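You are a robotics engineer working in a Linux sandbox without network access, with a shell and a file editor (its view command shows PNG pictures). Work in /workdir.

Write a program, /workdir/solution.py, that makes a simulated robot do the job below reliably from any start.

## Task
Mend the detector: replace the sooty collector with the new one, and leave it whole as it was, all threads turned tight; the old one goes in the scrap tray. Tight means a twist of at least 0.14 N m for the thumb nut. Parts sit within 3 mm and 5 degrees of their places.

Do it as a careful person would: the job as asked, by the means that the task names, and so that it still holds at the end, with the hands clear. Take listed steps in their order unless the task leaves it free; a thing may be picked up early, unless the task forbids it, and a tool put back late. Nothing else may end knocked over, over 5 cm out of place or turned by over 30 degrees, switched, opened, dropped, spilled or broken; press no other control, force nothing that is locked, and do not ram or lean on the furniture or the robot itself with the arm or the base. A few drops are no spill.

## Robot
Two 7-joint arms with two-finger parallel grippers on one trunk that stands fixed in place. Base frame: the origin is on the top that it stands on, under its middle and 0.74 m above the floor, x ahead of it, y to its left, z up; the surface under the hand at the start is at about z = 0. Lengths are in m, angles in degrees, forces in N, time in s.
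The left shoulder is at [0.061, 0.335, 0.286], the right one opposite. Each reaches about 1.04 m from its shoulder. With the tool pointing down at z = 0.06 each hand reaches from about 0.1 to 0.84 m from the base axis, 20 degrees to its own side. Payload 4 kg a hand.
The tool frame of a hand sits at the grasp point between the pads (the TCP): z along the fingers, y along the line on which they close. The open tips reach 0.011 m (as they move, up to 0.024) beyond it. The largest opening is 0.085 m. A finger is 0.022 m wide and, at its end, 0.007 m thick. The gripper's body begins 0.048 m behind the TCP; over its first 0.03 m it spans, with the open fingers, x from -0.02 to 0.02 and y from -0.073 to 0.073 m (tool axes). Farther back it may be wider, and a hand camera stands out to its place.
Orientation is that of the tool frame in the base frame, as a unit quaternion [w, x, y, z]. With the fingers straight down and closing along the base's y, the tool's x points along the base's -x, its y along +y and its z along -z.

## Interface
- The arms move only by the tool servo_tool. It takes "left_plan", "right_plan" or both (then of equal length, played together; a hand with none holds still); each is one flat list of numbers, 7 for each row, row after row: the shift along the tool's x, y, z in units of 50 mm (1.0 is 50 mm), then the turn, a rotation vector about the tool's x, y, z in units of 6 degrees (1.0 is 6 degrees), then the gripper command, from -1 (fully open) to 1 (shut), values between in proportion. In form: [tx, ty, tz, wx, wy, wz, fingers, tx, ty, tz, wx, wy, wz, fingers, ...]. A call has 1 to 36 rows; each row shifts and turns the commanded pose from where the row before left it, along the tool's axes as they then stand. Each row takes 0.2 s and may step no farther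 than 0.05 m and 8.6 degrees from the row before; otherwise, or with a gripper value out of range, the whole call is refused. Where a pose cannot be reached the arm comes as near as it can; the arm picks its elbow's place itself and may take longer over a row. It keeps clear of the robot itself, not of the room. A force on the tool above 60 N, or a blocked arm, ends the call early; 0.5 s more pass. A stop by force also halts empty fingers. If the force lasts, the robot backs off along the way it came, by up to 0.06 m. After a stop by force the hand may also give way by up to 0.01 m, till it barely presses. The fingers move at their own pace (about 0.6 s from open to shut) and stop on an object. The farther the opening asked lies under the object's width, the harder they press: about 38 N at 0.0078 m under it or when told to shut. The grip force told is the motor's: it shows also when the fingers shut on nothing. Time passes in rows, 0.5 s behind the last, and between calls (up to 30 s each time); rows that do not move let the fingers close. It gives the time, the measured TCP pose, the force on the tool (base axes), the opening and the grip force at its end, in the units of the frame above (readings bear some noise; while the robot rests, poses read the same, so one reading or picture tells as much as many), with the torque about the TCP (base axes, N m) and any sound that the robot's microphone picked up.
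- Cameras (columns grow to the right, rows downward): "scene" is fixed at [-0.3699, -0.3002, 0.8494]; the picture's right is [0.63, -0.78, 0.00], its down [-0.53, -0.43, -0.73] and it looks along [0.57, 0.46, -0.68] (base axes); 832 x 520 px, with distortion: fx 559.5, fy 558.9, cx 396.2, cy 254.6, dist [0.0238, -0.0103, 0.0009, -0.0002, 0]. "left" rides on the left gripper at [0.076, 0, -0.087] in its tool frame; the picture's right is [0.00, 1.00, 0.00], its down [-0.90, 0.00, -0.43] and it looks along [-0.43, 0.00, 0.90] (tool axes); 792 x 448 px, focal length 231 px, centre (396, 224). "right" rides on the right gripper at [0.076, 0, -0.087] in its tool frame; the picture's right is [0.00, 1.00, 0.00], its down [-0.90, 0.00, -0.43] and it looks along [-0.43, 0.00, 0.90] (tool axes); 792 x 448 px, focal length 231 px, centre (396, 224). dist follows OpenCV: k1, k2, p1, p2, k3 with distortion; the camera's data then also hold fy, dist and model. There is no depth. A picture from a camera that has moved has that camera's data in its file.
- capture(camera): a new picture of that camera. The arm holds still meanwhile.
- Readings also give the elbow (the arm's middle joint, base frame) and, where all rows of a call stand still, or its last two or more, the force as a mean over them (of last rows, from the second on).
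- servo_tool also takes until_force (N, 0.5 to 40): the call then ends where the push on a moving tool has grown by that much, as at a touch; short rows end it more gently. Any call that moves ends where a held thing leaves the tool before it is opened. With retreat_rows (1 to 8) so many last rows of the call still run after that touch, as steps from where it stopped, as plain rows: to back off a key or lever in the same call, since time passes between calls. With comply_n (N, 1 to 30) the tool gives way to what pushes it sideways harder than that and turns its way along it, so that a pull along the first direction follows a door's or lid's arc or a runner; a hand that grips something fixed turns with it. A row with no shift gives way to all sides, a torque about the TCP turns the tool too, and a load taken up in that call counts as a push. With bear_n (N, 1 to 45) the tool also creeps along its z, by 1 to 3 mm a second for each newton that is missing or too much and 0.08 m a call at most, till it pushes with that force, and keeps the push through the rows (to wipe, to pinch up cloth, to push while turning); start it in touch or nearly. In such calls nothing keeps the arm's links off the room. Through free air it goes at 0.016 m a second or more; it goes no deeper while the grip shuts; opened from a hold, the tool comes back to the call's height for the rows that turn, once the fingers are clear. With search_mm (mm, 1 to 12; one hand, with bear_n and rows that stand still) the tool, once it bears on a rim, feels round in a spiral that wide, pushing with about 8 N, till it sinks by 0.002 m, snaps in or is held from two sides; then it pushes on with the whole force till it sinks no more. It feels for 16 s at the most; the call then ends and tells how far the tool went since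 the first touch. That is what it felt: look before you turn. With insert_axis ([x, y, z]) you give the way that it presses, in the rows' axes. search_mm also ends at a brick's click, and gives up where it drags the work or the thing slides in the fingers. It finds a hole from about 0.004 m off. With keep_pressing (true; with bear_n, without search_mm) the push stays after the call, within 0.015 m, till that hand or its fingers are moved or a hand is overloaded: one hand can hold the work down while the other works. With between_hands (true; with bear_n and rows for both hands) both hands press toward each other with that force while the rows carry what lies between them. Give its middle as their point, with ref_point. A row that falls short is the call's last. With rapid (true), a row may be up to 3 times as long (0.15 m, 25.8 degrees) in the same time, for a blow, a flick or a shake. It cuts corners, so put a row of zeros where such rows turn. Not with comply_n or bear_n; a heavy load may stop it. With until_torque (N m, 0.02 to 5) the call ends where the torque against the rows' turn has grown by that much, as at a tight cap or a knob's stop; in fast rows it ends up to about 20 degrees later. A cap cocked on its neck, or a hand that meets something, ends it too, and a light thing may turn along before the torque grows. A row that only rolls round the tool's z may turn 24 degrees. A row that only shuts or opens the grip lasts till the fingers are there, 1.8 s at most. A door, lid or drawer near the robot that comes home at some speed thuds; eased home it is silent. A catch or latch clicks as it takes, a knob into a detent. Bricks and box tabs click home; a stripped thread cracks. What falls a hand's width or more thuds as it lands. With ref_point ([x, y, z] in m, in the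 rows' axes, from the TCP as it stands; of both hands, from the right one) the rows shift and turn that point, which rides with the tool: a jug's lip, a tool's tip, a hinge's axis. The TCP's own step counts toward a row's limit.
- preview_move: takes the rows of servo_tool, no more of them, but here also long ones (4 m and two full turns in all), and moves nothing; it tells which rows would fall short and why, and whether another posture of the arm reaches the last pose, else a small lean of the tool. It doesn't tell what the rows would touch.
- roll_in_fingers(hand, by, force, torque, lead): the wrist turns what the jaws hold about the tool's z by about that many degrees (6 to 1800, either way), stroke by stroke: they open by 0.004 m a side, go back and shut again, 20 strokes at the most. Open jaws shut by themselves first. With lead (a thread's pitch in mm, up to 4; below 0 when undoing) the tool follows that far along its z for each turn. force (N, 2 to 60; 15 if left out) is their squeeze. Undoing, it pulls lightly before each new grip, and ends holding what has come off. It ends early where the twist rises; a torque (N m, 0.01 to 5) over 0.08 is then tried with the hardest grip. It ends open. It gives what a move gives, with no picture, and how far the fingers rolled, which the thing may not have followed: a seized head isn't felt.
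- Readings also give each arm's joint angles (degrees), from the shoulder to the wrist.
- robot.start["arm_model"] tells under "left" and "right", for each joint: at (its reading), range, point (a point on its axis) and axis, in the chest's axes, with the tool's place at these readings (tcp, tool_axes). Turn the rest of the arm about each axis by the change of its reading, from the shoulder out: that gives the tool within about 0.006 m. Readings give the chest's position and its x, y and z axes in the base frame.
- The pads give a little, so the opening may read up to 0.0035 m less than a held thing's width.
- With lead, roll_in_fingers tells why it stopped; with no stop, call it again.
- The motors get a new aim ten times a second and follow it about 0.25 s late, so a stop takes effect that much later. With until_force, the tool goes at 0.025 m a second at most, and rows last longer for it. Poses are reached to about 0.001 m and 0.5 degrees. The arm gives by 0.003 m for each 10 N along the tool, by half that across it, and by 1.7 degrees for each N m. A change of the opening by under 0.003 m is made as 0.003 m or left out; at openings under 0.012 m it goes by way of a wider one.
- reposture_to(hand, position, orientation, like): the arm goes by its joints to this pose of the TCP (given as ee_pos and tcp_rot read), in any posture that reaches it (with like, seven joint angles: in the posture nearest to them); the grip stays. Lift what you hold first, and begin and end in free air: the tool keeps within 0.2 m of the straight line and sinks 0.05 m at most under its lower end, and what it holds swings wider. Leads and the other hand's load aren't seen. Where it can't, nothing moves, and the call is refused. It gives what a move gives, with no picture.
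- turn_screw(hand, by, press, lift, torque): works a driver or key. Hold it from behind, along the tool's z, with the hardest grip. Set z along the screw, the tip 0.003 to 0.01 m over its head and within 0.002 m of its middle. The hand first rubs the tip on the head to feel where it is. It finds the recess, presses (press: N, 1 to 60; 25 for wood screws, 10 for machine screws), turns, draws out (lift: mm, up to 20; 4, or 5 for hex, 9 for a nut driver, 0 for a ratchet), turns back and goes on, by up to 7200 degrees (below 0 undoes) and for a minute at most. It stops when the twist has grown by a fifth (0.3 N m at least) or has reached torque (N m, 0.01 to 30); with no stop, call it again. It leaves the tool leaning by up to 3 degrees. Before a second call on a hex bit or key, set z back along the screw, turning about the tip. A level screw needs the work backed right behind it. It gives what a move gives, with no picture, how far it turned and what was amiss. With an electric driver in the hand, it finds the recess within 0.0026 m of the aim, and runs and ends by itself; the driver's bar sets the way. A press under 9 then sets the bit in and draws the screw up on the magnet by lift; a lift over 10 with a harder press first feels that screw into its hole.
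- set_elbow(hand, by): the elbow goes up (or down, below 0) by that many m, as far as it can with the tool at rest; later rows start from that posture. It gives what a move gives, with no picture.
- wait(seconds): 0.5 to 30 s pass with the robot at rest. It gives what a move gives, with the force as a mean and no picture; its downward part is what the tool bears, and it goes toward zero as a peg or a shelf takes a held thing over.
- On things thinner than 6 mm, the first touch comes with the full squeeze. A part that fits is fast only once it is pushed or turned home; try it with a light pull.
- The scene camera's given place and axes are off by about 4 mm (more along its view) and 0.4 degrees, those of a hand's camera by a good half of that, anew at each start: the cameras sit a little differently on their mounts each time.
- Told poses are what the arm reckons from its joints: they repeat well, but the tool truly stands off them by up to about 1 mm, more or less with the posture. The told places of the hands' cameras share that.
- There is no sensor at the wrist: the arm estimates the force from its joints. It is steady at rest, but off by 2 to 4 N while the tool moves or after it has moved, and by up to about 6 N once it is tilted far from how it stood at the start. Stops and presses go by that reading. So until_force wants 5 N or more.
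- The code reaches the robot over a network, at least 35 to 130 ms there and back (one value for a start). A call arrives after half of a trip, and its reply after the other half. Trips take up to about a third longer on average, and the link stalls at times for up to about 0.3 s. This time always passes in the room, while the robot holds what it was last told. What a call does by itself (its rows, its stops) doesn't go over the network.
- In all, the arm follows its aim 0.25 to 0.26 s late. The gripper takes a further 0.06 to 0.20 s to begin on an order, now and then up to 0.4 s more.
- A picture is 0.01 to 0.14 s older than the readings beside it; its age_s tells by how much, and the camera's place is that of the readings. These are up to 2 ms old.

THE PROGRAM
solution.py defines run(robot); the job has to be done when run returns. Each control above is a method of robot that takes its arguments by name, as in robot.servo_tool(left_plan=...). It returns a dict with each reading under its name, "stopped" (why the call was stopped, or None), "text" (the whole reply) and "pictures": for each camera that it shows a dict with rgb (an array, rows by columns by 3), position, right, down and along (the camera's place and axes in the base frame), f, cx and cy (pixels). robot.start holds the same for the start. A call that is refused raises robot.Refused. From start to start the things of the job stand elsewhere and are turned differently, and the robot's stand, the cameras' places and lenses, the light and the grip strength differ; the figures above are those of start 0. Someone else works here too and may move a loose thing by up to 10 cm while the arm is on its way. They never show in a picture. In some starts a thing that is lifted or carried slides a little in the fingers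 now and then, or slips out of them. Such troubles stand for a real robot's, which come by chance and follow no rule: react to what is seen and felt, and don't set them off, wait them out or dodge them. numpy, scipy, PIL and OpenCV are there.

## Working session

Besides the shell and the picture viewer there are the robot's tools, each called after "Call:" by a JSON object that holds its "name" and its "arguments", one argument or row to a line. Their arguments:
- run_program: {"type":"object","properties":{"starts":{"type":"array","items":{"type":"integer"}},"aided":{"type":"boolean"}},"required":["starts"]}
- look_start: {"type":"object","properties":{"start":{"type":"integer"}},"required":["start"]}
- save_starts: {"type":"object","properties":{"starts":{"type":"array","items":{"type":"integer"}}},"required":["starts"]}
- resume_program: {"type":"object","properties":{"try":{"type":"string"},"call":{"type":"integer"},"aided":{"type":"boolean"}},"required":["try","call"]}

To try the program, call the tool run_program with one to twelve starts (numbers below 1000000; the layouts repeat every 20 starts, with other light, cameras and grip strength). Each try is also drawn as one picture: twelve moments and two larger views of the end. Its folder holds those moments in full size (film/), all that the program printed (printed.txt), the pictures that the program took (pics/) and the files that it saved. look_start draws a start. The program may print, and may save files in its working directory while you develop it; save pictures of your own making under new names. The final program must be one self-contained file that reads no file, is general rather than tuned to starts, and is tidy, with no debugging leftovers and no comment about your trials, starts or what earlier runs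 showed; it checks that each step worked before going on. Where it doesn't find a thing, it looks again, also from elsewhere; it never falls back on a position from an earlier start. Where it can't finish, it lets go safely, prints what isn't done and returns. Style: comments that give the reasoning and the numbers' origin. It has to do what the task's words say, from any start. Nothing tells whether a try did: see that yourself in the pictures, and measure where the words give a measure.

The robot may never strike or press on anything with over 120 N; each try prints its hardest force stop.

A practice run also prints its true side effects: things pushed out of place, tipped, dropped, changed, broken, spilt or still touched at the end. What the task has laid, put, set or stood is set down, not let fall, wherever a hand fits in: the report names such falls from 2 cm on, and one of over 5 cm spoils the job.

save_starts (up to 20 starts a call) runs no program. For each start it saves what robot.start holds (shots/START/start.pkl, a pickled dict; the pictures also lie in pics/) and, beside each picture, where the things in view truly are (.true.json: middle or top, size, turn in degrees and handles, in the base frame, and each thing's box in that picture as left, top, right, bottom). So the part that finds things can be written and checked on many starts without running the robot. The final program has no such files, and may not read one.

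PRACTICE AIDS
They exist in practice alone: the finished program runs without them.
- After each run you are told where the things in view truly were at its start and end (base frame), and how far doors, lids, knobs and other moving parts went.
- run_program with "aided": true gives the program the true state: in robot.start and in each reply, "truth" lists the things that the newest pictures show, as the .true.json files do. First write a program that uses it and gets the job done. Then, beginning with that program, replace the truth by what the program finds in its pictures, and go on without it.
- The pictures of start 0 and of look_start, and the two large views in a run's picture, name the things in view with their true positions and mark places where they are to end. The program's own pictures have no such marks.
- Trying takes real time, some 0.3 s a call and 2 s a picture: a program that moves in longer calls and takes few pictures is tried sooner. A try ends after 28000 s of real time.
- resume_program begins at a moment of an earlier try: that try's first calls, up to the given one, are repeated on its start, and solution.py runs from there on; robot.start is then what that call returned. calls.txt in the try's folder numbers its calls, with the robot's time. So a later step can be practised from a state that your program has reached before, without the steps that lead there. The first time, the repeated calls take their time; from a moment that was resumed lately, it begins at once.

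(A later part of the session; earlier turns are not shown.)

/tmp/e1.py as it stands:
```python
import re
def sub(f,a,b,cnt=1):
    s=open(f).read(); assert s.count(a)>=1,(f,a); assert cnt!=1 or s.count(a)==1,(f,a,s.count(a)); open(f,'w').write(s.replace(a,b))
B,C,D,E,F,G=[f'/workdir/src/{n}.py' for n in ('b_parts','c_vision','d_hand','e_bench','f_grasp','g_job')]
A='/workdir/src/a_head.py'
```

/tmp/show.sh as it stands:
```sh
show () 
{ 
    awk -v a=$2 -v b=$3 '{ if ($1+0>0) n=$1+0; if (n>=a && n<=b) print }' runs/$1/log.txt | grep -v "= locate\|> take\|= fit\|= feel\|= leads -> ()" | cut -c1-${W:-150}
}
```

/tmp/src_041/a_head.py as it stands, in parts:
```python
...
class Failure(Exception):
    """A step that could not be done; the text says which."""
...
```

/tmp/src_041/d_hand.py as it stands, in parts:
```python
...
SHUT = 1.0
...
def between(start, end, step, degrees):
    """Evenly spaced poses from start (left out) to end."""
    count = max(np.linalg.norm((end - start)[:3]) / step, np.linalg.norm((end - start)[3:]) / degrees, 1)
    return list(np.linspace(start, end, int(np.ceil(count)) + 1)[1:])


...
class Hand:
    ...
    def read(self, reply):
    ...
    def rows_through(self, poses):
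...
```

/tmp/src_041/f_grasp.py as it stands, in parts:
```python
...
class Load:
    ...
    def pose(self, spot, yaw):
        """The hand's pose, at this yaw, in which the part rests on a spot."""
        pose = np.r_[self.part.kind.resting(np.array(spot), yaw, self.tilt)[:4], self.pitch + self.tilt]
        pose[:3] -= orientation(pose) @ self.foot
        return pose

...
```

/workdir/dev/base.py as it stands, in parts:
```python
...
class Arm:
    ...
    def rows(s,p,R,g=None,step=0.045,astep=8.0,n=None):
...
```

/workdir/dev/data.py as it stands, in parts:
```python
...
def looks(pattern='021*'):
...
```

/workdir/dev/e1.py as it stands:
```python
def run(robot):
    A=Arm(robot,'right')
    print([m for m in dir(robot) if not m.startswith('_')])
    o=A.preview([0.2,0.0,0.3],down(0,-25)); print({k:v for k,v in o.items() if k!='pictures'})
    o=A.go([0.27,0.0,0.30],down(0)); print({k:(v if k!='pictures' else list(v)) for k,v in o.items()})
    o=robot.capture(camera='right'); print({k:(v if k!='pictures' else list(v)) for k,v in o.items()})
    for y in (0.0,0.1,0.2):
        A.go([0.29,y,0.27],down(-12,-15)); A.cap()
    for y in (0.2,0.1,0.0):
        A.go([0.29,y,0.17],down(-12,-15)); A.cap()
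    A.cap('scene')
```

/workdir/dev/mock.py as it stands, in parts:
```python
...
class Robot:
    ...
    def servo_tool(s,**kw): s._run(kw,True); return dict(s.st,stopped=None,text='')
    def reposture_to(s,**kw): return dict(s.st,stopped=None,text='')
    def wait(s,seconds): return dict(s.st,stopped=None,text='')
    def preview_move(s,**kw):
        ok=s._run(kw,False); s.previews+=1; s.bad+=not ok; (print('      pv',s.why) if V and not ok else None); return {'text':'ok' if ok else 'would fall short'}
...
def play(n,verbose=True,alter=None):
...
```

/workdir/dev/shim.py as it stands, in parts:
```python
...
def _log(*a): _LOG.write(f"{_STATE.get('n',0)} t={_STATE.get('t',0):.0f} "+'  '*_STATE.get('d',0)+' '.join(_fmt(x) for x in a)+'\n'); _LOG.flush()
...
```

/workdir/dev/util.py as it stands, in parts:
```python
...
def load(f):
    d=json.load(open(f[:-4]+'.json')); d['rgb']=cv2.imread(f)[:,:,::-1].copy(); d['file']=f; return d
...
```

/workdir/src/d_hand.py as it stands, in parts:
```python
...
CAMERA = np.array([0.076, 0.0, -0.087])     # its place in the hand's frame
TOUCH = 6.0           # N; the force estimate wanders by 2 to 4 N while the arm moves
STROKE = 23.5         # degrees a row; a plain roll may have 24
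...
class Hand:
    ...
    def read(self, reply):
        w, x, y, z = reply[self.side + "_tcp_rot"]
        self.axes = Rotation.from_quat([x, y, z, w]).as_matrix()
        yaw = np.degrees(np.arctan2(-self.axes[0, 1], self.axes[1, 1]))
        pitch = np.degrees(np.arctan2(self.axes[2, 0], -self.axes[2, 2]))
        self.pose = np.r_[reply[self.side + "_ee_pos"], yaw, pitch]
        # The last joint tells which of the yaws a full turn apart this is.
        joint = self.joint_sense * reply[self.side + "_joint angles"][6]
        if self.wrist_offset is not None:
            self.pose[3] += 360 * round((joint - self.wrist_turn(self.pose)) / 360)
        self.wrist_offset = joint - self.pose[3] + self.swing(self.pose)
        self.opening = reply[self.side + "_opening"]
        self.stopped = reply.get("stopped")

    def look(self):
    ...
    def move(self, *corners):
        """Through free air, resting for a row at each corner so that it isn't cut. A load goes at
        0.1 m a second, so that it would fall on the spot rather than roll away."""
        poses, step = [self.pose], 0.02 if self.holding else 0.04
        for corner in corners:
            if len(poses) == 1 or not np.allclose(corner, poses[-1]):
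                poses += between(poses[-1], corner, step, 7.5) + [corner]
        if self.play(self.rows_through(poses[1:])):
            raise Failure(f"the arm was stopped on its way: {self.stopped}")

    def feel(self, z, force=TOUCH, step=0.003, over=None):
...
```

Call:
{"name": "run_program", "arguments": {
  "starts": [200,201,202,203,204,205,206,207,208,209,210,219],
  "aided": true
}}

```text
start 200: the program ran to its end; ended at 1053 s after 609 calls; force stops 0; side effects: none; picture: runs/041_start200/film.png
truly, at the start (base frame, m): new collector middle [0.115, 0.047, 0.022], turned -99.0 degrees; detector chimney middle [0.138, 0.135, 0.083], turned -90.0 degrees; clamp plate middle [0.138, 0.135, 0.085], turned -90.0 degrees; thumb nut middle [0.138, 0.085, 0.097], turned -90.0 degrees; scrap tray top [0.118, -0.165, 0.004], turned -90.0 degrees; leaflet middle [0.392, 0.1, 0.133], turned -102.0 degrees
truly, at the end (base frame, m): detector chimney middle [0.138, 0.136, 0.083], turned -90.0 degrees; clamp plate middle [0.139, 0.136, 0.085], turned -90.0 degrees; thumb nut middle [0.138, 0.185, 0.097], turned -66.0 degrees; thumb nut middle [0.138, 0.085, 0.097], turned -40.0 degrees; sooty collector middle [0.117, -0.137, 0.026], turned 62.0 degrees; scrap tray top [0.118, -0.165, 0.004], turned -90.0 degrees; scrap tray middle [0.118, -0.165, 0.013], turned -90.0 degrees; leaflet middle [0.392, 0.1, 0.133], turned -102.0 degrees
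The collector is replaced, both nuts are tight and the old collector is in the tray.

start 201: the program ran to its end; ended at 1208 s after 777 calls; force stops 0; side effects: none; picture: runs/041_start201/film.png
truly, at the start (base frame, m): new collector middle [0.115, 0.117, 0.022], turned -140.0 degrees; detector chimney middle [0.038, 0.135, 0.083], turned -90.0 degrees; clamp plate middle [0.038, 0.135, 0.085], turned -90.0 degrees; thumb nut middle [0.038, 0.185, 0.097], turned -90.0 degrees; thumb nut middle [0.038, 0.085, 0.097], turned -90.0 degrees; scrap tray top [0.018, -0.165, 0.004], turned -90.0 degrees; leaflet middle [0.309, 0.256, 0.133], turned -93.0 degrees
truly, at the end (base frame, m): detector chimney middle [0.038, 0.136, 0.083], turned -90.0 degrees; clamp plate middle [0.039, 0.136, 0.085], turned -90.0 degrees; thumb nut middle [0.038, 0.185, 0.097], turned 23.0 degrees; thumb nut middle [0.038, 0.085, 0.097], turned -75.0 degrees; sooty collector middle [0.019, -0.135, 0.026], turned -30.0 degrees; scrap tray top [0.018, -0.165, 0.004], turned -90.0 degrees; scrap tray middle [0.018, -0.165, 0.013], turned -90.0 degrees
The collector is replaced, both nuts are tight and the old collector is in the tray.

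start 202: the program ran to its end; ended at 1030 s after 568 calls; force stops 0; side effects: none; picture: runs/041_start202/film.png
truly, at the start (base frame, m): new collector middle [0.182, -0.018, 0.022], turned 170.0 degrees; detector chimney middle [0.138, 0.135, 0.083], turned -90.0 degrees; clamp plate middle [0.138, 0.135, 0.085], turned -90.0 degrees; thumb nut middle [0.138, 0.185, 0.097], turned -90.0 degrees; thumb nut middle [0.138, 0.085, 0.097], turned -90.0 degrees; scrap tray top [0.118, -0.165, 0.004], turned -90.0 degrees; leaflet middle [0.337, 0.163, 0.133], turned -86.0 degrees
truly, at the end (base frame, m): new collector middle [0.138, 0.135, 0.07], turned 170.0 degrees; detector chimney middle [0.138, 0.136, 0.083], turned -90.0 degrees; clamp plate middle [0.138, 0.136, 0.085], turned -90.0 degrees; thumb nut middle [0.138, 0.185, 0.097], turned -76.0 degrees; thumb nut middle [0.138, 0.085, 0.097], turned -43.0 degrees; sooty collector middle [0.117, -0.138, 0.026], turned -30.0 degrees; scrap tray top [0.118, -0.165, 0.004], turned -90.0 degrees; scrap tray middle [0.118, -0.165, 0.013], turned -90.0 degrees; leaflet middle [0.337, 0.163, 0.133], turned -86.0 degrees
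The collector is replaced, both nuts are tight and the old collector is in the tray.

start 203: the program ran to its end; ended at 1033 s after 570 calls; force stops 0; side effects: none; picture: runs/041_start203/film.png
truly, at the start (base frame, m): new collector middle [0.258, -0.018, 0.022], turned 24.0 degrees; detector chimney middle [0.138, 0.135, 0.083], turned -90.0 degrees; clamp plate middle [0.138, 0.135, 0.085], turned -90.0 degrees; thumb nut middle [0.138, 0.185, 0.097], turned -90.0 degrees; thumb nut middle [0.138, 0.085, 0.097], turned -90.0 degrees; scrap tray top [0.118, -0.165, 0.004], turned -90.0 degrees; leaflet middle [0.378, 0.251, 0.133], turned -93.0 degrees
truly, at the end (base frame, m): new collector middle [0.138, 0.135, 0.07], turned 25.0 degrees; detector chimney middle [0.138, 0.136, 0.083], turned -90.0 degrees; clamp plate middle [0.138, 0.136, 0.085], turned -90.0 degrees; thumb nut middle [0.138, 0.185, 0.097], turned -76.0 degrees; thumb nut middle [0.138, 0.085, 0.097], turned -37.0 degrees; sooty collector middle [0.118, -0.138, 0.026], turned -29.0 degrees; scrap tray top [0.118, -0.165, 0.004], turned -90.0 degrees; scrap tray middle [0.118, -0.165, 0.013], turned -90.0 degrees
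The collector is replaced, both nuts are tight and the old collector is in the tray.

start 204: the program ran to its end; ended at 1022 s after 578 calls; force stops 0; side effects: none; picture: runs/041_start204/film.png
truly, at the start (base frame, m): new collector middle [0.281, 0.146, 0.022], turned -114.0 degrees; detector chimney middle [0.138, 0.135, 0.083], turned -90.0 degrees; clamp plate middle [0.138, 0.135, 0.085], turned -90.0 degrees; thumb nut middle [0.138, 0.185, 0.097], turned -90.0 degrees; thumb nut middle [0.138, 0.085, 0.097], turned -90.0 degrees; scrap tray top [0.184, -0.045, 0.004], turned 11.0 degrees; leaflet middle [0.441, 0.111, 0.133], turned -96.0 degrees
truly, at the end (base frame, m): new collector middle [0.138, 0.135, 0.07], turned -114.0 degrees; detector chimney middle [0.138, 0.135, 0.083], turned -90.0 degrees; clamp plate middle [0.138, 0.136, 0.085], turned 89.0 degrees; thumb nut middle [0.138, 0.185, 0.097], turned -55.0 degrees; thumb nut middle [0.138, 0.085, 0.097], turned -72.0 degrees; sooty collector middle [0.183, -0.048, 0.026], turned -89.0 degrees; scrap tray top [0.184, -0.045, 0.004], turned 11.0 degrees; scrap tray middle [0.184, -0.045, 0.013], turned 11.0 degrees; leaflet middle [0.441, 0.111, 0.133], turned -96.0 degrees
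The collector is replaced, both nuts are tight and the old collector is in the tray.

start 205: the program ran to its end; ended at 1081 s after 614 calls; force stops 0; side effects: none; picture: runs/041_start205/film.png
truly, at the start (base frame, m): new collector middle [0.056, -0.145, 0.022], turned 26.0 degrees; detector chimney middle [0.138, 0.085, 0.083], turned -90.0 degrees; clamp plate middle [0.138, 0.085, 0.085], turned -90.0 degrees; thumb nut middle [0.138, 0.135, 0.097], turned -90.0 degrees; thumb nut middle [0.138, 0.035, 0.097], turned -90.0 degrees; scrap tray top [0.184, -0.058, 0.004], turned -179.0 degrees; leaflet middle [0.456, 0.03, 0.133], turned -100.0 degrees; scrap tray middle [0.184, -0.058, 0.013], turned -179.0 degrees
truly, at the end (base frame, m): detector chimney middle [0.139, 0.086, 0.083], turned -91.0 degrees; clamp plate middle [0.139, 0.086, 0.085], turned -90.0 degrees; thumb nut middle [0.138, 0.135, 0.097], turned -63.0 degrees; thumb nut middle [0.138, 0.035, 0.097], turned -50.0 degrees; sooty collector middle [0.183, -0.058, 0.026], turned -89.0 degrees; scrap tray top [0.184, -0.058, 0.004], turned -179.0 degrees; scrap tray middle [0.184, -0.058, 0.013], turned -179.0 degrees; leaflet middle [0.456, 0.03, 0.133], turned -100.0 degrees
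The collector is replaced, both nuts are tight and the old collector is in the tray.

start 206: the program ran to its end; ended at 1097 s after 603 calls; force stops 0; side effects: none; picture: runs/041_start206/film.png
truly, at the start (base frame, m): new collector middle [0.091, -0.031, 0.022], turned -75.0 degrees; detector chimney middle [0.138, 0.135, 0.083], turned -90.0 degrees; clamp plate middle [0.138, 0.135, 0.085], turned -90.0 degrees; thumb nut middle [0.138, 0.185, 0.097], turned -90.0 degrees; thumb nut middle [0.138, 0.085, 0.097], turned -90.0 degrees; scrap tray top [0.118, -0.165, 0.004], turned -90.0 degrees; leaflet middle [0.304, 0.086, 0.133], turned -86.0 degrees
truly, at the end (base frame, m): detector chimney middle [0.138, 0.136, 0.083], turned -90.0 degrees; clamp plate middle [0.139, 0.136, 0.085], turned -90.0 degrees; thumb nut middle [0.138, 0.185, 0.097], turned -97.0 degrees; thumb nut middle [0.138, 0.085, 0.097], turned -16.0 degrees; sooty collector middle [0.117, -0.138, 0.026], turned -105.0 degrees; scrap tray top [0.118, -0.165, 0.004], turned -90.0 degrees; scrap tray middle [0.118, -0.165, 0.013], turned -90.0 degrees; leaflet middle [0.304, 0.086, 0.133], turned -86.0 degrees
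The collector is replaced, both nuts are tight and the old collector is in the tray.

start 207: the program ran to its end; ended at 1195 s after 644 calls; force stops 0; side effects: none; picture: runs/041_start207/film.png
truly, at the start (base frame, m): new collector middle [0.017, 0.235, 0.022], turned -124.0 degrees; detector chimney middle [0.138, 0.135, 0.083], turned -90.0 degrees; clamp plate middle [0.138, 0.135, 0.085], turned -90.0 degrees; thumb nut middle [0.138, 0.185, 0.097], turned -90.0 degrees; thumb nut middle [0.138, 0.085, 0.097], turned -90.0 degrees; scrap tray top [0.118, -0.165, 0.004], turned -90.0 degrees; leaflet middle [0.372, 0.019, 0.133], turned -84.0 degrees
truly, at the end (base frame, m): detector chimney middle [0.138, 0.136, 0.083], turned 180.0 degrees; clamp plate middle [0.138, 0.136, 0.085], turned -90.0 degrees; thumb nut middle [0.138, 0.185, 0.097], turned -47.0 degrees; thumb nut middle [0.138, 0.085, 0.097], turned -1.0 degrees; sooty collector middle [0.118, -0.137, 0.026], turned -30.0 degrees; scrap tray top [0.118, -0.165, 0.004], turned -90.0 degrees; scrap tray middle [0.118, -0.165, 0.013], turned -90.0 degrees; leaflet middle [0.373, 0.034, 0.133], turned -83.0 degrees
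The collector is replaced, both nuts are tight and the old collector is in the tray.

start 208: the program ran to its end; ended at 1068 s after 572 calls; force stops 0; side effects: none; picture: runs/041_start208/film.png
truly, at the start (base frame, m): new collector middle [0.231, 0.24, 0.022], turned 154.0 degrees; detector chimney middle [0.138, 0.135, 0.083], turned -90.0 degrees; clamp plate middle [0.138, 0.135, 0.085], turned -90.0 degrees; thumb nut middle [0.138, 0.185, 0.097], turned -90.0 degrees; thumb nut middle [0.138, 0.085, 0.097], turned -90.0 degrees; scrap tray top [0.118, -0.165, 0.004], turned -90.0 degrees; leaflet middle [0.442, 0.057, 0.133], turned -105.0 degrees; scrap tray middle [0.118, -0.165, 0.013], turned -90.0 degrees
truly, at the end (base frame, m): new collector middle [0.138, 0.135, 0.07], turned 158.0 degrees; detector chimney middle [0.138, 0.134, 0.083], turned -90.0 degrees; clamp plate middle [0.138, 0.134, 0.085], turned -91.0 degrees; thumb nut middle [0.138, 0.185, 0.097], turned -59.0 degrees; thumb nut middle [0.138, 0.085, 0.097], turned -29.0 degrees; sooty collector middle [0.119, -0.136, 0.026], turned -88.0 degrees; scrap tray top [0.118, -0.165, 0.004], turned -90.0 degrees; scrap tray middle [0.118, -0.165, 0.013], turned -90.0 degrees; leaflet middle [0.442, 0.057, 0.133], turned -105.0 degrees
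The collector is replaced, both nuts are tight and the old collector is in the tray.

start 209: the program ran to its end; ended at 1051 s after 571 calls; force stops 0; side effects: none; picture: runs/041_start209/film.png
truly, at the start (base frame, m): new collector middle [0.145, 0.011, 0.022], turned 163.0 degrees; detector chimney middle [0.138, 0.135, 0.083], turned -90.0 degrees; clamp plate middle [0.138, 0.135, 0.085], turned -90.0 degrees; thumb nut middle [0.138, 0.185, 0.097], turned -90.0 degrees; thumb nut middle [0.138, 0.085, 0.097], turned -90.0 degrees; scrap tray top [0.118, -0.165, 0.004], turned -90.0 degrees; leaflet middle [0.45, 0.164, 0.133], turned -81.0 degrees
truly, at the end (base frame, m): detector chimney middle [0.138, 0.135, 0.083], turned -89.0 degrees; clamp plate middle [0.138, 0.135, 0.085], turned -91.0 degrees; thumb nut middle [0.138, 0.185, 0.097], turned -53.0 degrees; thumb nut middle [0.138, 0.085, 0.097], turned -14.0 degrees; sooty collector middle [0.119, -0.14, 0.026], turned -88.0 degrees; scrap tray top [0.118, -0.165, 0.004], turned -90.0 degrees; scrap tray middle [0.118, -0.165, 0.013], turned -90.0 degrees
The collector is replaced, both nuts are tight and the old collector is in the tray.

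start 210: the program ran to its end; ended at 1420 s after 977 calls; force stops 0; side effects: none; picture: runs/041_start210/film.png
truly, at the start (base frame, m): new collector middle [0.045, -0.105, 0.022], turned 128.0 degrees; detector chimney middle [0.138, 0.185, 0.083], turned -90.0 degrees; clamp plate middle [0.138, 0.185, 0.085], turned -90.0 degrees; thumb nut middle [0.138, 0.235, 0.097], turned -90.0 degrees; thumb nut middle [0.138, 0.135, 0.097], turned -90.0 degrees; scrap tray top [0.181, -0.021, 0.004], turned -95.0 degrees; leaflet middle [0.42, 0.073, 0.133], turned -87.0 degrees; scrap tray middle [0.181, -0.021, 0.013], turned -95.0 degrees
truly, at the end (base frame, m): detector chimney middle [0.138, 0.186, 0.083], turned -90.0 degrees; clamp plate middle [0.139, 0.186, 0.085], turned 90.0 degrees; thumb nut middle [0.138, 0.235, 0.097], turned -91.0 degrees; thumb nut middle [0.138, 0.135, 0.097], turned 8.0 degrees; sooty collector middle [0.18, -0.021, 0.026], turned -90.0 degrees; scrap tray top [0.181, -0.021, 0.004], turned -95.0 degrees; scrap tray middle [0.181, -0.021, 0.013], turned -95.0 degrees; leaflet middle [0.42, 0.073, 0.133], turned -87.0 degrees
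The collector is replaced, both nuts are tight and the old collector is in the tray.

start 219: the program ran to its end; ended at 1107 s after 673 calls; force stops 0; side effects: none; picture: runs/041_start219/film.png
truly, at the start (base frame, m): detector chimney middle [0.062, -0.135, 0.083], turned 90.0 degrees; clamp plate middle [0.062, -0.135, 0.085], turned 90.0 degrees; thumb nut middle [0.062, -0.185, 0.097], turned 90.0 degrees; thumb nut middle [0.062, -0.085, 0.097], turned 90.0 degrees
truly, at the end (base frame, m): detector chimney middle [0.062, -0.136, 0.083], turned 90.0 degrees; clamp plate middle [0.063, -0.136, 0.085], turned 90.0 degrees; thumb nut middle [0.062, -0.185, 0.097], turned 117.0 degrees; thumb nut middle [0.062, -0.085, 0.097], turned 129.0 degrees; sooty collector middle [0.08, 0.138, 0.026], turned 30.0 degrees; scrap tray top [0.082, 0.165, 0.004], turned 90.0 degrees; scrap tray middle [0.082, 0.165, 0.013], turned 90.0 degrees; leaflet middle [-0.239, -0.089, 0.133], turned 93.0 degrees
The collector is replaced, both nuts are tight and the old collector is in the tray.
```

```bash
cd /workdir; for n in 200 201 202 203 204 205 206 207 208 209 210 219; do echo "$n: lost $(grep -c '> search' runs/041_start$n/log.txt) $(grep '> search' runs/041_start$n/log.txt | awk '{printf "%s:%s_%s ", $1,$5,$6}') stops: $(grep -c 'stopped' runs/041_start$n/log.txt)"; done; . /tmp/show.sh; grep -n "STEP" runs/041_start204/log.txt | head -20
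```

```text
200: lost 2 21:new_collector 213:insulator_ring  stops: 23
201: lost 1 21:new_collector  stops: 24
202: lost 1 21:new_collector  stops: 22
203: lost 1 21:new_collector  stops: 28
204: lost 1 21:new_collector  stops: 28
205: lost 2 21:new_collector 248:new_collector  stops: 28
206: lost 1 21:new_collector  stops: 24
207: lost 2 21:new_collector 265:chimney_  stops: 25
208: lost 1 21:new_collector  stops: 28
209: lost 1 21:new_collector  stops: 22
210: lost 1 21:new_collector  stops: 30
219: lost 1 21:new_collector  stops: 22
1:0 t=0 STEP finding the parts
37:29 t=78 STEP taking off the first nut
76:100 t=216 STEP taking off the second nut
115:170 t=354 STEP taking off the clamp plate
128:185 t=380 STEP taking off the chimney
141:200 t=409 STEP taking off the insulator ring
154:215 t=434 STEP scrapping the sooty collector
176:236 t=465 STEP fitting the new collector
202:259 t=497 STEP fitting the insulator ring
226:282 t=528 STEP fitting the chimney
252:305 t=562 STEP fitting the clamp plate
283:332 t=601 STEP screwing on the first nut
338:434 t=780 STEP screwing on the second nut
397:540 t=967 STEP tightening the first nut
416:572 t=1011 STEP checking the scrap tray
```

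```bash
cd /workdir; python - <<'E'
import pickle
L=pickle.load(open('runs/041_start207/looks.pkl','rb')); last=None
for l in L:
    for t in l['truth'] or []:
        if t['name']=='leaflet' and (t['centre'],t['yaw'])!=last: last=(t['centre'],t['yaw']); print(l['n'],last,l['pose'].round(3))
E
```

```text
5 ([0.372, 0.019, 0.133], -84.0) [ 0.18 -0.    0.33  0.    0.  ]
265 ([0.373, 0.034, 0.133], -83.0) [-1.30000e-02  1.55000e-01  8.90000e-02 -1.95174e+02 -1.14000e-01]
```

```bash
cd /workdir; . /tmp/show.sh; W=210 show 041_start204 305 332 | grep -v " T " | head -24; echo; W=210 show 041_start204 170 186 | grep -v " T "; echo ------; W=200 show 041_start207 20 290 | grep -v "twist\| T \|stray" | cut -c1-170 | head -90
```

```text
305 t=562 STEP fitting the clamp plate
305 t=562 > carry clamp plate f
308 t=567     = approach -> O(0.0 [0.2581 0.2522 0.0245 60.0 0.0] t0 g60) 
310 t=568     = sight -> True clamp plate [0.2195 0.3146 -0.0000 59.3 0.0] 
312 t=571     = approach -> O(0.0 [0.2195 0.3146 0.0245 59.3 0.0] t0 g60) 
314 t=572     = sight -> True clamp plate [0.2183 0.3127 -0.0000 59.3 0.0] 
318 t=577     = reach_for -> (O(0.0 [0.2183 0.3127 0.0245 59.3 0.0] t0 g60) True) clamp plate [0.2184 0.3129 -0.0007 59.3 0.0] 
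320 t=580     = grip -> None 42.000 [0.0007 0.0000 0.0253] 0.057 0.000 True 
321 t=581   > fit_on [0.1377 0.1341 0.0800] ((0 -270.122) (3 -90.122) (0 89.878) (3 269.878) (0 449.878))
323 t=589     = approach -> O(3.0 [0.1377 0.1334 0.1453 -90.1 0.1] t0 g60) 
325 t=590     stray mm 0.569 K0.042 0.009
325 t=590     = load_stray 0.009 -> 0.001 [0.1364 0.1339 0.1330 -90.4 0.3] 
330 t=598     stray mm 0.554 K0.042 0
330 t=598     = load_stray 0 -> 0.001 [0.1378 0.1344 0.0799 -90.1 -0.1] 
330 t=598   < fit_on -> True 
332 t=601 STEP screwing on the first nut
332 t=601 > carry first thumb nut f

170 t=354     = set_down [0.2580 0.0600 0.0265 30.0 0.0] -> None [0.2587 0.0604 0.0774 29.9 -0.1] 
170 t=354 STEP taking off the clamp plate
170 t=354 > carry clamp plate
173 t=359     = approach -> O(0.0 [0.1377 0.1341 0.1045 89.8 0.0] t0 g60) 
177 t=364     = reach_for -> (O(0.0 [0.1377 0.1341 0.1045 89.8 0.0] t0 g60) False) clamp plate [0.1377 0.1341 0.0800 89.8 0.0] 
179 t=366     = grip -> None 42.000 [0.0004 0.0000 0.0246] -0.081 0.000 False 
180 t=370   > park 0.000
182 t=376     = approach -> O(1.0 [0.2582 0.2523 0.0246 60.0 -0.1] t0 g60) 
185 t=380     = set_down [0.2582 0.2523 0.0246 60.0 -0.1] -> None [0.2578 0.2529 0.0744 60.0 -0.2] 
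185 t=380 STEP taking off the chimney
185 t=380 > carry chimney
------
21 t=34 = calibrate -> ([0.1379 0.0853 0.1381 0.2 0.1 0.1] 0.957) 
21 t=34 = find_tray -> None ([0.1170 -0.1620] 88.000) 
21 t=34 > search new collector (V V V V V)
21 t=34   = leads -> list20 cpu44
21 t=34   > confirm new collector [0.0171 0.2358 0.0000 0.0 0.0]
23 t=69     = approach -> O(1.4 [0.0465 0.1848 0.1230 -60.0 15.0] t0 g0) 
27 t=77     = approach -> O(2.7 [0.0694 0.2056 0.1545 -210.0 -30.0] t0 g0) 
29 t=78     = sight -> True new collector [0.0168 0.2359 -0.0000 0.0 0.0] 
29 t=78   < confirm -> (True (V V)) 
29 t=78 STEP taking off the first nut
29 t=78 > carry first thumb nut
29 t=78     > unscrew first thumb nut
29 t=78       > sweep [0.1379 0.0853 0.0900 89.9 0.0]
30 t=78       < sweep -> ([0.1379 0.0853 0.1165 -62.6 0.0] 188.000) 
33 t=90       = approach -> O(0.0 [0.1379 0.0853 0.1165 -250.6 0.0] t0 g40) 
37 t=94       = reach_for -> (O(0.0 [0.1379 0.0853 0.1165 -250.6 0.0] t0 g40) False) first thumb nut [0.1379 0.0853 0.0900 89.9 0.0] 
95 t=208   > park 0.000
97 t=216     = approach -> O(0.8 [0.2260 0.2680 0.0265 -60.0 0.0] t0 g40) 
100 t=220     = set_down [0.2260 0.2680 0.0265 -60.0 0.0] -> None [0.2258 0.2677 0.0767 -60.0 -0.2] 
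100 t=220 STEP taking off the second nut
100 t=220 > carry second thumb nut
100 t=220     > unscrew second thumb nut
100 t=220       > sweep [0.1381 0.1853 0.0900 89.9 0.0]
101 t=220       < sweep -> ([0.1381 0.1853 0.1165 25.9 0.0] 188.000) 
103 t=226       = approach -> O(0.0 [0.1381 0.1853 0.1165 -162.1 0.0] t0 g40) 
107 t=231       = reach_for -> (O(0.0 [0.1381 0.1853 0.1165 -162.1 0.0] t0 g40) False) second thumb nut [0.1381 0.1853 0.0900 89.9 0.0] 
165 t=350   > park 0.000
167 t=357     = approach -> O(0.7 [0.0500 0.1560 0.0265 0.0 0.0] t0 g40) 
170 t=362     = set_down [0.0500 0.1560 0.0265 0.0 0.0] -> None [0.0498 0.1568 0.0765 0.2 0.2] 
170 t=362 STEP taking off the clamp plate
170 t=362 > carry clamp plate
173 t=368     = approach -> O(0.7 [0.1380 0.1353 0.1045 -90.1 0.0] t0 g60) 
177 t=373     = reach_for -> (O(0.7 [0.1380 0.1353 0.1045 -90.1 0.0] t0 g60) False) clamp plate [0.1380 0.1353 0.0800 89.9 0.0] 
179 t=376     = grip -> None 42.200 [0.0003 0.0000 0.0248] 0.324 0.000 False 
180 t=379   > park 0.000
182 t=386     = approach -> O(1.4 [0.1775 -0.0360 0.0248 -180.0 0.3] t0 g60) 
185 t=390     = set_down [0.1775 -0.0360 0.0248 -180.0 0.3] -> None [0.1771 -0.0357 0.0748 -179.9 0.6] 
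185 t=390 STEP taking off the chimney
185 t=390 > carry chimney
188 t=395     = approach -> O(0.7 [0.1380 0.1353 0.1080 -135.1 0.0] t0 g46) 
192 t=400     = reach_for -> (O(0.7 [0.1380 0.1353 0.1080 -135.1 0.0] t0 g46) False) chimney [0.1380 0.1353 0.0500 89.9 0.0] 
194 t=402     = grip -> None 26.600 [-0.0011 0.0000 0.0581] 0.299 0.000 False 
195 t=406   > park 0.000
197 t=413     = approach -> O(0.9 [0.0340 0.0928 0.0581 -90.0 0.3] t0 g46) 
200 t=418     = set_down [0.0340 0.0928 0.0581 -90.0 0.3] -> None [0.0342 0.0929 0.1079 -90.2 0.4] 
200 t=418 STEP taking off the insulator ring
200 t=418 > carry insulator ring
203 t=422     = approach -> O(0.7 [0.1380 0.1353 0.0850 -90.1 0.0] t0 g47) 
207 t=427     = reach_for -> (O(0.7 [0.1380 0.1353 0.0850 -90.1 0.0] t0 g47) False) insulator ring [0.1380 0.1353 0.0590 89.9 0.0] 
209 t=429     = grip -> None 29.200 [-0.0008 0.0000 0.0258] -0.081 0.000 False 
210 t=432   > park 0.000
212 t=440     = approach -> O(1.3 [0.1787 0.3164 0.0258 -150.0 -0.1] t0 g47) 
215 t=444     = set_down [0.1787 0.3164 0.0258 -150.0 -0.1] -> None [0.1783 0.3168 0.0748 -149.7 -0.1] 
215 t=444 STEP scrapping the sooty collector
215 t=444 = pitch_for_tray -> -12.000 
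215 t=444 > carry sooty collector f -12.000
218 t=449     = approach -> O(0.7 [0.1404 0.1352 0.0888 -180.1 -12.0] t0 g33) 
222 t=454     = reach_for -> (O(0.7 [0.1404 0.1352 0.0888 -180.1 -12.0] t0 g33) False) sooty collector [0.1380 0.1353 0.0480 89.9 0.0] 
224 t=456     = grip -> None 15.900 [0.0061 0.0000 0.0407] -12.174 0.000 False 
227 t=465   = approach -> O(0.5 [0.1192 -0.1348 0.0451 -120.0 -12.2] t0 g34) 
229 t=466   = find_tray -> None ([0.1170 -0.1590] 88.000) 
232 t=473   = set_down [0.1192 -0.1348 0.0451 -120.0 -12.2] -> None [0.1190 -0.1339 0.0945 -119.8 -11.8] 
232 t=473 > scrapped
234 t=477   = approach -> O(0.8 [0.1327 -0.1283 0.1650 -150.0 -15.0] t0 g0) 
236 t=478   = find_tray -> None ([0.1200 -0.1620] 88.000) 
236 t=478   = sight -> True sooty collector [0.1182 -0.1365 0.0040 -119.7 0.0] 
236 t=478 < scrapped -> True 
236 t=478 STEP fitting the new collector
236 t=478 > carry new collector f
238 t=480        preview right hand would fall short: row 9, 10, 11, 12, 13 (row 9: the arm would meet the other ar m; short by 0.024 m and 12.0 degrees; no clear posture
239 t=480        preview right hand would fall short: row 13, 14, 15, 16, 17, 18 (row 13: the arm would meet the ot her arm; short by 0.04 m and 0.0 degrees; no clear pos
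240 t=480        preview right hand would fall short: row 9, 10, 11, 12, 13 (row 9: the arm would meet the other ar m; short by 0.019 m and 9.0 degrees; no clear posture 
241 t=480        preview right hand would fall short: row 13, 14, 15, 16, 17, 18 (row 13: the arm would meet the ot her arm; short by 0.038 m and 0.0 degrees; no clear po
243 t=487     = approach -> O(7.9 [0.0236 0.2291 0.0402 -45.0 42.0] t0 g33) 
245 t=488     = sight -> True new collector [0.0172 0.2354 -0.0000 0.0 0.0] 
249 t=494     = reach_for -> (O(7.9 [0.0240 0.2286 0.0402 -45.0 42.0] t0 g33) True) new collector [0.0172 0.2353 0.0000 -0.0 0.0] 
251 t=497     = grip -> None 15.500 [-0.0202 0.0000 0.0362] 42.197 0.000 False 
252 t=499   > fit_on [0.1380 0.1353 0.0480] list49
252 t=499   < fit_on -> False 
252 t=499   > park 0.000
254    reply ['the right upper arm leant on something, up to 64 N', 'stopped in row 9 (right hand): the arm was blocked (upper arm on something outside); the commanded po
256    reply ['the right upper arm leant on something, up to 18 N']
256 t=509     = approach -> O(1.4 [-0.0059 0.1607 0.0404 30.0 42.2] t0 g34) 
259 t=514     = set_down [-0.0059 0.1607 0.0404 30.0 42.2] -> None [-0.0056 0.1607 0.0910 29.9 42.2] 
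263 t=526     = approach -> O(0.7 [-0.0135 0.1555 0.0390 -195.1 0.0] t0 g33) 
265 t=527     > search chimney
267 t=535       = approach -> O(0.0 [0.0598 0.0924 0.2200 0.0 0.0] t0 g0) 
269 t=536       = leads -> ((0.666 [-0.0213 0.1137 0.0000 0.0 0.0]) (0.294 [-0.0193 0.1007 0.0660 0.0 180.0]) (0.150 [0.1431 -0.1134 0.0216 157.5 53.2]) (0.123 [0.1554 -0
269 t=536       > confirm chimney [-0.0213 0.1137 0.0000 0.0 0.0]
271 t=544         = approach -> O(0.6 [0.0037 0.1137 0.1560 0.0 0.0] t0 g0) 
```

```bash
cd /workdir; sed -n '250,260p' runs/041_start207/calls.txt | cut -c1-420; grep -n "reply" runs/041_start*/log.txt | cut -c1-260 | grep -v "twist\|torque" | head -20; sed -n 80,110p dev/shim.py
```

```text
250 495.8 s servo_tool
251 496.9 s wait
252 499.1 s servo_tool
253 502.0 s preview_move
254 505.3 s servo_tool
255 506.3 s preview_move
256 509.4 s servo_tool
257 512.3 s servo_tool
258 513.3 s servo_tool
259 514.5 s servo_tool
260 515.3 s servo_tool
runs/041_start200/log.txt:151:212    reply ['heard: thud', 'stopped in row 11 (right hand): the held thing left the tool; the commanded pose is now the measured one']
runs/041_start207/log.txt:197:254    reply ['the right upper arm leant on something, up to 64 N', 'stopped in row 9 (right hand): the arm was blocked (upper arm on something outside); the commanded pose is now the measured one']
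runs/041_start207/log.txt:198:256    reply ['the right upper arm leant on something, up to 18 N']
        def g(**kw):
            _STATE['n']=_STATE.get('n',0)+1
            try: o=f(**kw)
            except s.Refused as e: _log('   refused',k,str(e)); raise
            if 'time_s' in o: _STATE['t']=o['time_s']
            if o.get('truth'): _STATE['truth']=o['truth']
            for d in('left','right'):
                if d+'_plan' in kw and d+'_moment' in o: _STATE['moment']=o[d+'_moment']
            extra=[l[:200] for l in o['text'].split('\n') if l and not l.startswith(('left_','right_','chest','time','hardest','stops so')) and 'joints allow' not in l]
            if k=='preview_move':
                if 'fall short' in o['text']: _log('   preview',o['text'][:90].replace('\n',' '),o['text'][90:180].replace('\n',' '))
            elif k!='capture' and extra and not (len(extra)==1 and ('the force on the tool changed' in extra[0])): _LOG.write(f"{_STATE['n']}    reply {extra}\n")
            return o
        return g
_run=run
def run(robot):
    try: _run(_Robot(robot))
    except Exception: _LOG.write(_tb.format_exc()); print(_tb.format_exc()[-700:])
    _LOG.write('END T '+_truth()+'\n'); _LOG.close(); _pk.dump(_LOOKS,open('looks.pkl','wb'))
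```

```bash
cd /workdir; grep -l "leant" runs/0[2-4]*/log.txt; grep -h "leant" runs/0[2-4]*/log.txt | cut -c1-200 | head -30
```

```text
runs/031_start0/log.txt
runs/031_start8/log.txt
runs/037_start1/log.txt
runs/037_start6/log.txt
runs/041_start207/log.txt
1127    reply ["right hand out of reach, approached as far as the arm can: row 4 (row 4: the arm would meet the robot's body; short by 0.032 m and 0.0 degrees)", 'the right upper arm leant on somethin
925    reply ['the right upper arm leant on something, up to 29 N']
926    reply ['the right upper arm leant on something, up to 27 N']
929    reply ['the right upper arm leant on something, up to 26 N']
830    reply ['the right forearm leant on something, up to 44 N', 'stopped in row 9 (right hand): the arm was blocked; the commanded pose is now the measured one']
832    reply ['the right forearm leant on something, up to 27 N', 'stopped in row 2 (right hand): the arm was blocked; the commanded pose is now the measured one']
834    reply ['the right forearm leant on something, up to 4 N']
330    reply ['the right forearm leant on something, up to 41 N']
331    reply ['the right forearm leant on something, up to 21 N', "stopped in row 7 (right hand): the force on the tool changed by as much as was asked; the commanded pose now lies on the row's line, 
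254    reply ['the right upper arm leant on something, up to 64 N', 'stopped in row 9 (right hand): the arm was blocked (upper arm on something outside); the commanded pose is now the measured one']
256    reply ['the right upper arm leant on something, up to 18 N']
```

```bash
cd /workdir; cat > solution.py <<'E'
def run(robot):
    s=robot.start
    for k in ('right_ee_pos','right_tcp_rot','right_elbow','right_joint angles','left_elbow'): print(k,s.get(k))
    print(s.get('text','')[:900])
    print(robot.preview_move(right_plan=[0,0,-0.2,0,0,0,1])['text'])
    r=robot.set_elbow(hand='right',by=0.2)
    for k in ('right_ee_pos','right_elbow','right_joint angles','time_s'): print(k,r.get(k))
    print([l for l in r['text'].split('\n') if not l.startswith(('left','right_','chest'))])
E
```

```text
(no output)
```

Call:
{"name": "resume_program", "arguments": {
  "try": "runs/041_start207",
  "call": 254
}}

```text
start 207: the program ran to its end; ended at 509 s after 2 calls; force stops 0; side effects: fid collector is still touched; picture: runs/042_start207/film.png
truly, at the start (base frame, m): new collector middle [0.017, 0.235, 0.022], turned -124.0 degrees; detector chimney middle [0.138, 0.135, 0.083], turned -90.0 degrees; clamp plate middle [0.138, 0.135, 0.085], turned -90.0 degrees; thumb nut middle [0.138, 0.185, 0.097], turned -90.0 degrees; thumb nut middle [0.138, 0.085, 0.097], turned -90.0 degrees; scrap tray top [0.118, -0.165, 0.004], turned -90.0 degrees; leaflet middle [0.372, 0.019, 0.133], turned -84.0 degrees
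truly, at the end (base frame, m): insulator ring middle [0.138, 0.135, 0.049], turned -90.0 degrees; new collector middle [0.019, 0.166, 0.069], turned -89.0 degrees; detector chimney middle [0.035, 0.093, 0.033], turned -45.0 degrees; clamp plate middle [0.177, -0.036, 0.005], turned -180.0 degrees; thumb nut middle [0.049, 0.156, 0.007], turned -16.0 degrees; thumb nut middle [0.226, 0.267, 0.007], turned 9.0 degrees; sooty collector middle [0.118, -0.137, 0.026], turned -30.0 degrees; scrap tray top [0.118, -0.165, 0.004], turned -90.0 degrees; scrap tray middle [0.118, -0.165, 0.013], turned -90.0 degrees; leaflet middle [0.372, 0.023, 0.133], turned -84.0 degrees
right_ee_pos [0.0274, 0.1635, 0.0879]
right_tcp_rot [-0.342, 0.082, 0.935, 0.047]
right_elbow [0.4231, -0.1241, 0.3382]
right_joint angles [31.2, 83.8, -87.1, 98.6, 55.7, 55.8, 50.3]
left_elbow [-0.013, 0.5271, 0.6499]
time_s: 505.3
left_ee_pos: [0.2498, 0.6803, 0.4202]
left_tcp_rot: [-0.001, 0.001, 1.0, -0.001]
left_ft_force: [1.9, -1.0, -0.1]
left_moment: [0.23, -0.13, 0.14]
left_opening: 0.0851
left_grip_force: 0.0
left_joint angles: [-107.1, 30.8, -85.1, 70.8, 31.7, 104.1, -148.6]
left_elbow: [-0.013, 0.5271, 0.6499]
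right_ee_pos: [0.0274, 0.1635, 0.0879]
right_tcp_rot: [-0.342, 0.082, 0.935, 0.047]
right_ft_force: [0.6, 2.4, -0.6]
right_moment: [-0.19, 0.02, 0.23]
right_opening: 0.0155
right_grip_force: 39.0
right_joint angles: [31.2, 83.8, -87.1, 98.6, 55.7, 55.8, 50.3]
right_elbow: [0.4231, -0.1241, 0.3382]
right joints allow a turn about the tool's z of: [320.0, -140.0]
the right upper arm leant on something, up to 64 N
chest position: [-0.0001, 0.0, 0.2858]
chest axes: [[1.0, 0.0, 0.0], [0.0, 1.0, 0.0], [0.0, 0.0, 1.0]]
hardest press of base, trunk or arm so far: 64 N
stops so far: 1
stopped i
every row is in reach
right_ee_pos [0.0274, 0.1637, 0.0878]
right_elbow [0.3069, -0.0981, 0.5359]
right_joint angles [44.4, 54.2, -42.1, 99.1, -11.8, 38.8, 106.1]
time_s 508.7
['time_s: 508.7', 'hardest press of base, trunk or arm so far: 64 N', 'stops so far: 1']
```

```bash
cd /workdir; cat src/[a-g]_*.py > solution.py; cat >> solution.py <<'E'

def run(robot):
    robot.start.setdefault('arm_model',{'right':{'axis':[[0,0,1.0]]*7,'tool_axes':[[0,0,-1.0]]*3}})
    h=Hand(robot,'right'); h.fingers=SHUT
    def show(r,tag=''): print(tag,np.round(h.pose,3).tolist(),r['right_elbow'],r['right_joint angles'])
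    show(robot.start)
    r=robot.set_elbow(hand='right',by=0.15); h.read(r); show(r,'raised')
    for p in between(h.pose,np.array([0.024,0.2286,0.088,h.pose[3],42.2]),0.02,7.5)+between(np.array([0.024,0.2286,0.088,h.pose[3],42.2]),np.array([0.0274,0.1635,0.088,h.pose[3]+40,42.2]),0.02,7.5)+between(np.array([0.0274,0.1635,0.088,h.pose[3]+40,42.2]),np.array([-0.006,0.1607,0.088,h.pose[3]+75,42.2]),0.02,7.5):
        r=robot.servo_tool(right_plan=[v for row in h.rows_through([p]) for v in row]); h.read(r); show(r,r['stopped'] or '')
E
```

```text
(no output)
```

Call:
{"name": "resume_program", "arguments": {
  "try": "runs/041_start207",
  "call": 252
}}

```text
start 207: the program ran to its end; ended at 515 s after 13 calls; force stops 0; side effects: fid collector is still touched; picture: runs/043_start207/film.png
truly, at the start (base frame, m): new collector middle [0.017, 0.235, 0.022], turned -124.0 degrees; detector chimney middle [0.138, 0.135, 0.083], turned -90.0 degrees; clamp plate middle [0.138, 0.135, 0.085], turned -90.0 degrees; thumb nut middle [0.138, 0.185, 0.097], turned -90.0 degrees; thumb nut middle [0.138, 0.085, 0.097], turned -90.0 degrees; scrap tray top [0.118, -0.165, 0.004], turned -90.0 degrees; leaflet middle [0.372, 0.019, 0.133], turned -84.0 degrees
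truly, at the end (base frame, m): insulator ring middle [0.138, 0.135, 0.049], turned -90.0 degrees; new collector middle [-0.014, 0.157, 0.07], turned -49.0 degrees; insulator ring middle [0.178, 0.316, 0.007], turned -150.0 degrees; detector chimney middle [0.035, 0.093, 0.033], turned -45.0 degrees; clamp plate middle [0.177, -0.036, 0.005], turned -180.0 degrees; thumb nut middle [0.226, 0.267, 0.007], turned 9.0 degrees; sooty collector middle [0.118, -0.137, 0.026], turned -30.0 degrees; scrap tray top [0.118, -0.165, 0.004], turned -90.0 degrees; scrap tray middle [0.118, -0.165, 0.013], turned -90.0 degrees; leaflet middle [0.372, 0.019, 0.133], turned -84.0 degrees
 [0.024, 0.229, 0.074, -45.15, 42.174] [0.3871, -0.1081, 0.4312] [35.6, 70.6, -69.4, 109.4, 83.9, 23.0, -9.0]
raised [0.024, 0.229, 0.074, -45.29, 42.197] [0.2999, -0.0889, 0.534] [46.3, 54.5, -44.5, 109.8, -30.4, 5.4, 95.1]
 [0.024, 0.229, 0.087, -45.29, 42.197] [0.2931, -0.096, 0.546] [46.3, 52.4, -44.2, 109.8, -30.7, 7.1, 94.0]
 [0.024, 0.218, 0.089, -38.436, 41.983] [0.2911, -0.0969, 0.5499] [46.5, 51.7, -41.4, 107.4, -31.1, 15.5, 100.1]
 [0.025, 0.207, 0.088, -32.2, 42.547] [0.2971, -0.098, 0.5451] [45.6, 52.5, -40.7, 105.0, -27.6, 22.3, 102.2]
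 [0.025, 0.195, 0.088, -25.075, 42.114] [0.2971, -0.095, 0.5429] [46.0, 52.9, -39.5, 102.0, -23.6, 29.4, 104.1]
 [0.026, 0.186, 0.088, -18.661, 42.067] [0.298, -0.0922, 0.538] [46.2, 53.8, -39.1, 99.1, -20.1, 35.6, 106.2]
 [0.027, 0.174, 0.088, -12.03, 42.329] [0.3011, -0.088, 0.5319] [46.3, 54.7, -39.0, 96.4, -16.9, 41.7, 108.5]
 [0.028, 0.164, 0.088, -5.149, 42.345] [0.3011, -0.081, 0.5252] [47.0, 55.9, -38.9, 93.0, -13.5, 48.0, 110.7]
 [0.02, 0.163, 0.088, 1.704, 41.984] [0.293, -0.066, 0.5161] [49.7, 57.4, -38.9, 88.6, -10.4, 53.6, 112.1]
 [0.015, 0.162, 0.089, 8.797, 42.228] [0.286, -0.0499, 0.5039] [52.2, 59.3, -39.0, 83.4, -7.6, 60.4, 113.9]
 [0.006, 0.162, 0.088, 15.418, 41.958] [0.272, -0.0338, 0.4969] [55.5, 60.4, -38.0, 79.4, -6.2, 65.3, 116.9]
 [0.001, 0.161, 0.088, 22.84, 42.63] [0.2609, -0.016, 0.4809] [58.5, 62.9, -38.4, 73.4, -3.5, 72.5, 119.3]
 [-0.006, 0.162, 0.088, 29.746, 41.997] [0.244, -0.0009, 0.4721] [61.8, 64.3, -38.5, 68.7, -0.7, 77.8, 121.3]
```

```bash
cd /workdir; python - <<'E'
exec(open('/tmp/e1.py').read())
sub(D,"""        self.opening = reply[self.side + "_opening"]
""","""        self.opening = reply[self.side + "_opening"]
        self.elbow = reply[self.side + "_elbow"]
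""")
sub(D,"""        if self.play(self.rows_through(poses[1:])):
            raise Failure(f"the arm was stopped on its way: {self.stopped}")
""","""        rows = self.rows_through(poses[1:])
        # When the hand leans, the arm may let its elbow sink, by some 0.01 a row, so that is watched.
        stride = 4 if max(abs(pose[4]) for pose in poses) > 20 else 36
        for first in range(0, len(rows), stride):
            if self.elbow[2] < LOW_ELBOW:
                with suppress(self.robot.Refused):
                    self.read(self.robot.set_elbow(hand=self.side, by=0.1))
            if self.play(rows[first:first + stride]):
                raise Failure(f"the arm was stopped on its way: {self.stopped}")
""")
sub(D,"""TOUCH = 6.0 ""","""LOW_ELBOW = 0.44      # at 0.34 the upper arm would meet the leaflet's ridge
TOUCH = 6.0 """)
s=open('dev/mock.py').read()
s=s.replace("    def wait(s,seconds)","    def set_elbow(s,**kw): return dict(s.st,stopped=None,text='')\n    def wait(s,seconds)")
open('dev/mock.py','w').write(s)
s=open('dev/shim.py').read()
s=s.replace("            if o.get('truth')","            if k=='set_elbow': _log('   ELBOW raised',_STATE.get('el'),o[kw['hand']+'_elbow'],o[kw['hand']+'_ee_pos'])\n            _STATE['el']=min([o[d+'_elbow'] for d in('left','right') if d+'_elbow' in o] or [_STATE.get('el')],key=lambda e:e[2])\n            if o.get('truth')")
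open('dev/shim.py','w').write(s)
E
. /tmp/show.sh; W=200 show 041_start210 160 420 | grep -v "twist\| T \|stray" | grep -A9 "STEP.*clamp" | cut -c1-170; python - <<'E'
import pickle
for n in (0,4,10):
    s=pickle.load(open(f'/workdir/shots/{n}/start.pkl','rb')); print(n,s['right_ee_pos'],s['right_tcp_rot'],s['right_joint angles'],s['arm_model']['right']['range'][6])
E
```

```text
359 t=532 STEP taking off the clamp plate
359 t=532 > carry clamp plate
362 t=537     = approach -> O(0.0 [0.1379 0.1853 0.1045 90.0 0.0] t0 g60) 
366 t=542     = reach_for -> (O(0.0 [0.1379 0.1853 0.1045 90.0 0.0] t0 g60) False) clamp plate [0.1379 0.1853 0.0800 90.0 0.0] 
368 t=544     = grip -> None 42.000 [0.0001 0.0000 0.0246] 0.324 0.000 False 
369 t=547   > park 0.000
371 t=556     = approach -> O(1.0 [0.2261 0.3158 0.0246 -60.0 0.3] t0 g60) 
374 t=560     = set_down [0.2261 0.3158 0.0246 -60.0 0.3] -> None [0.2255 0.3168 0.0746 -60.0 0.3] 
374 t=560 STEP taking off the chimney
374 t=560 > carry chimney
0 [0.374, 0.0408, 0.2975] [0.0, 0.0, 1.0, 0.0] [49.4, 24.9, -0.4, 76.2, 0.1, 78.9, 130.3] [-175.0, 175.0]
4 [0.3761, 0.0123, 0.367] [0.0, 0.0, 1.0, 0.001] [46.8, 21.0, -0.3, 69.4, 0.0, 89.5, 132.8] [-175.0, 175.0]
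10 [0.3753, 0.0241, 0.2709] [0.0, -0.001, 1.0, 0.0] [47.1, 24.3, -1.6, 82.2, 0.7, 73.6, 131.3] [-175.0, 175.0]
```

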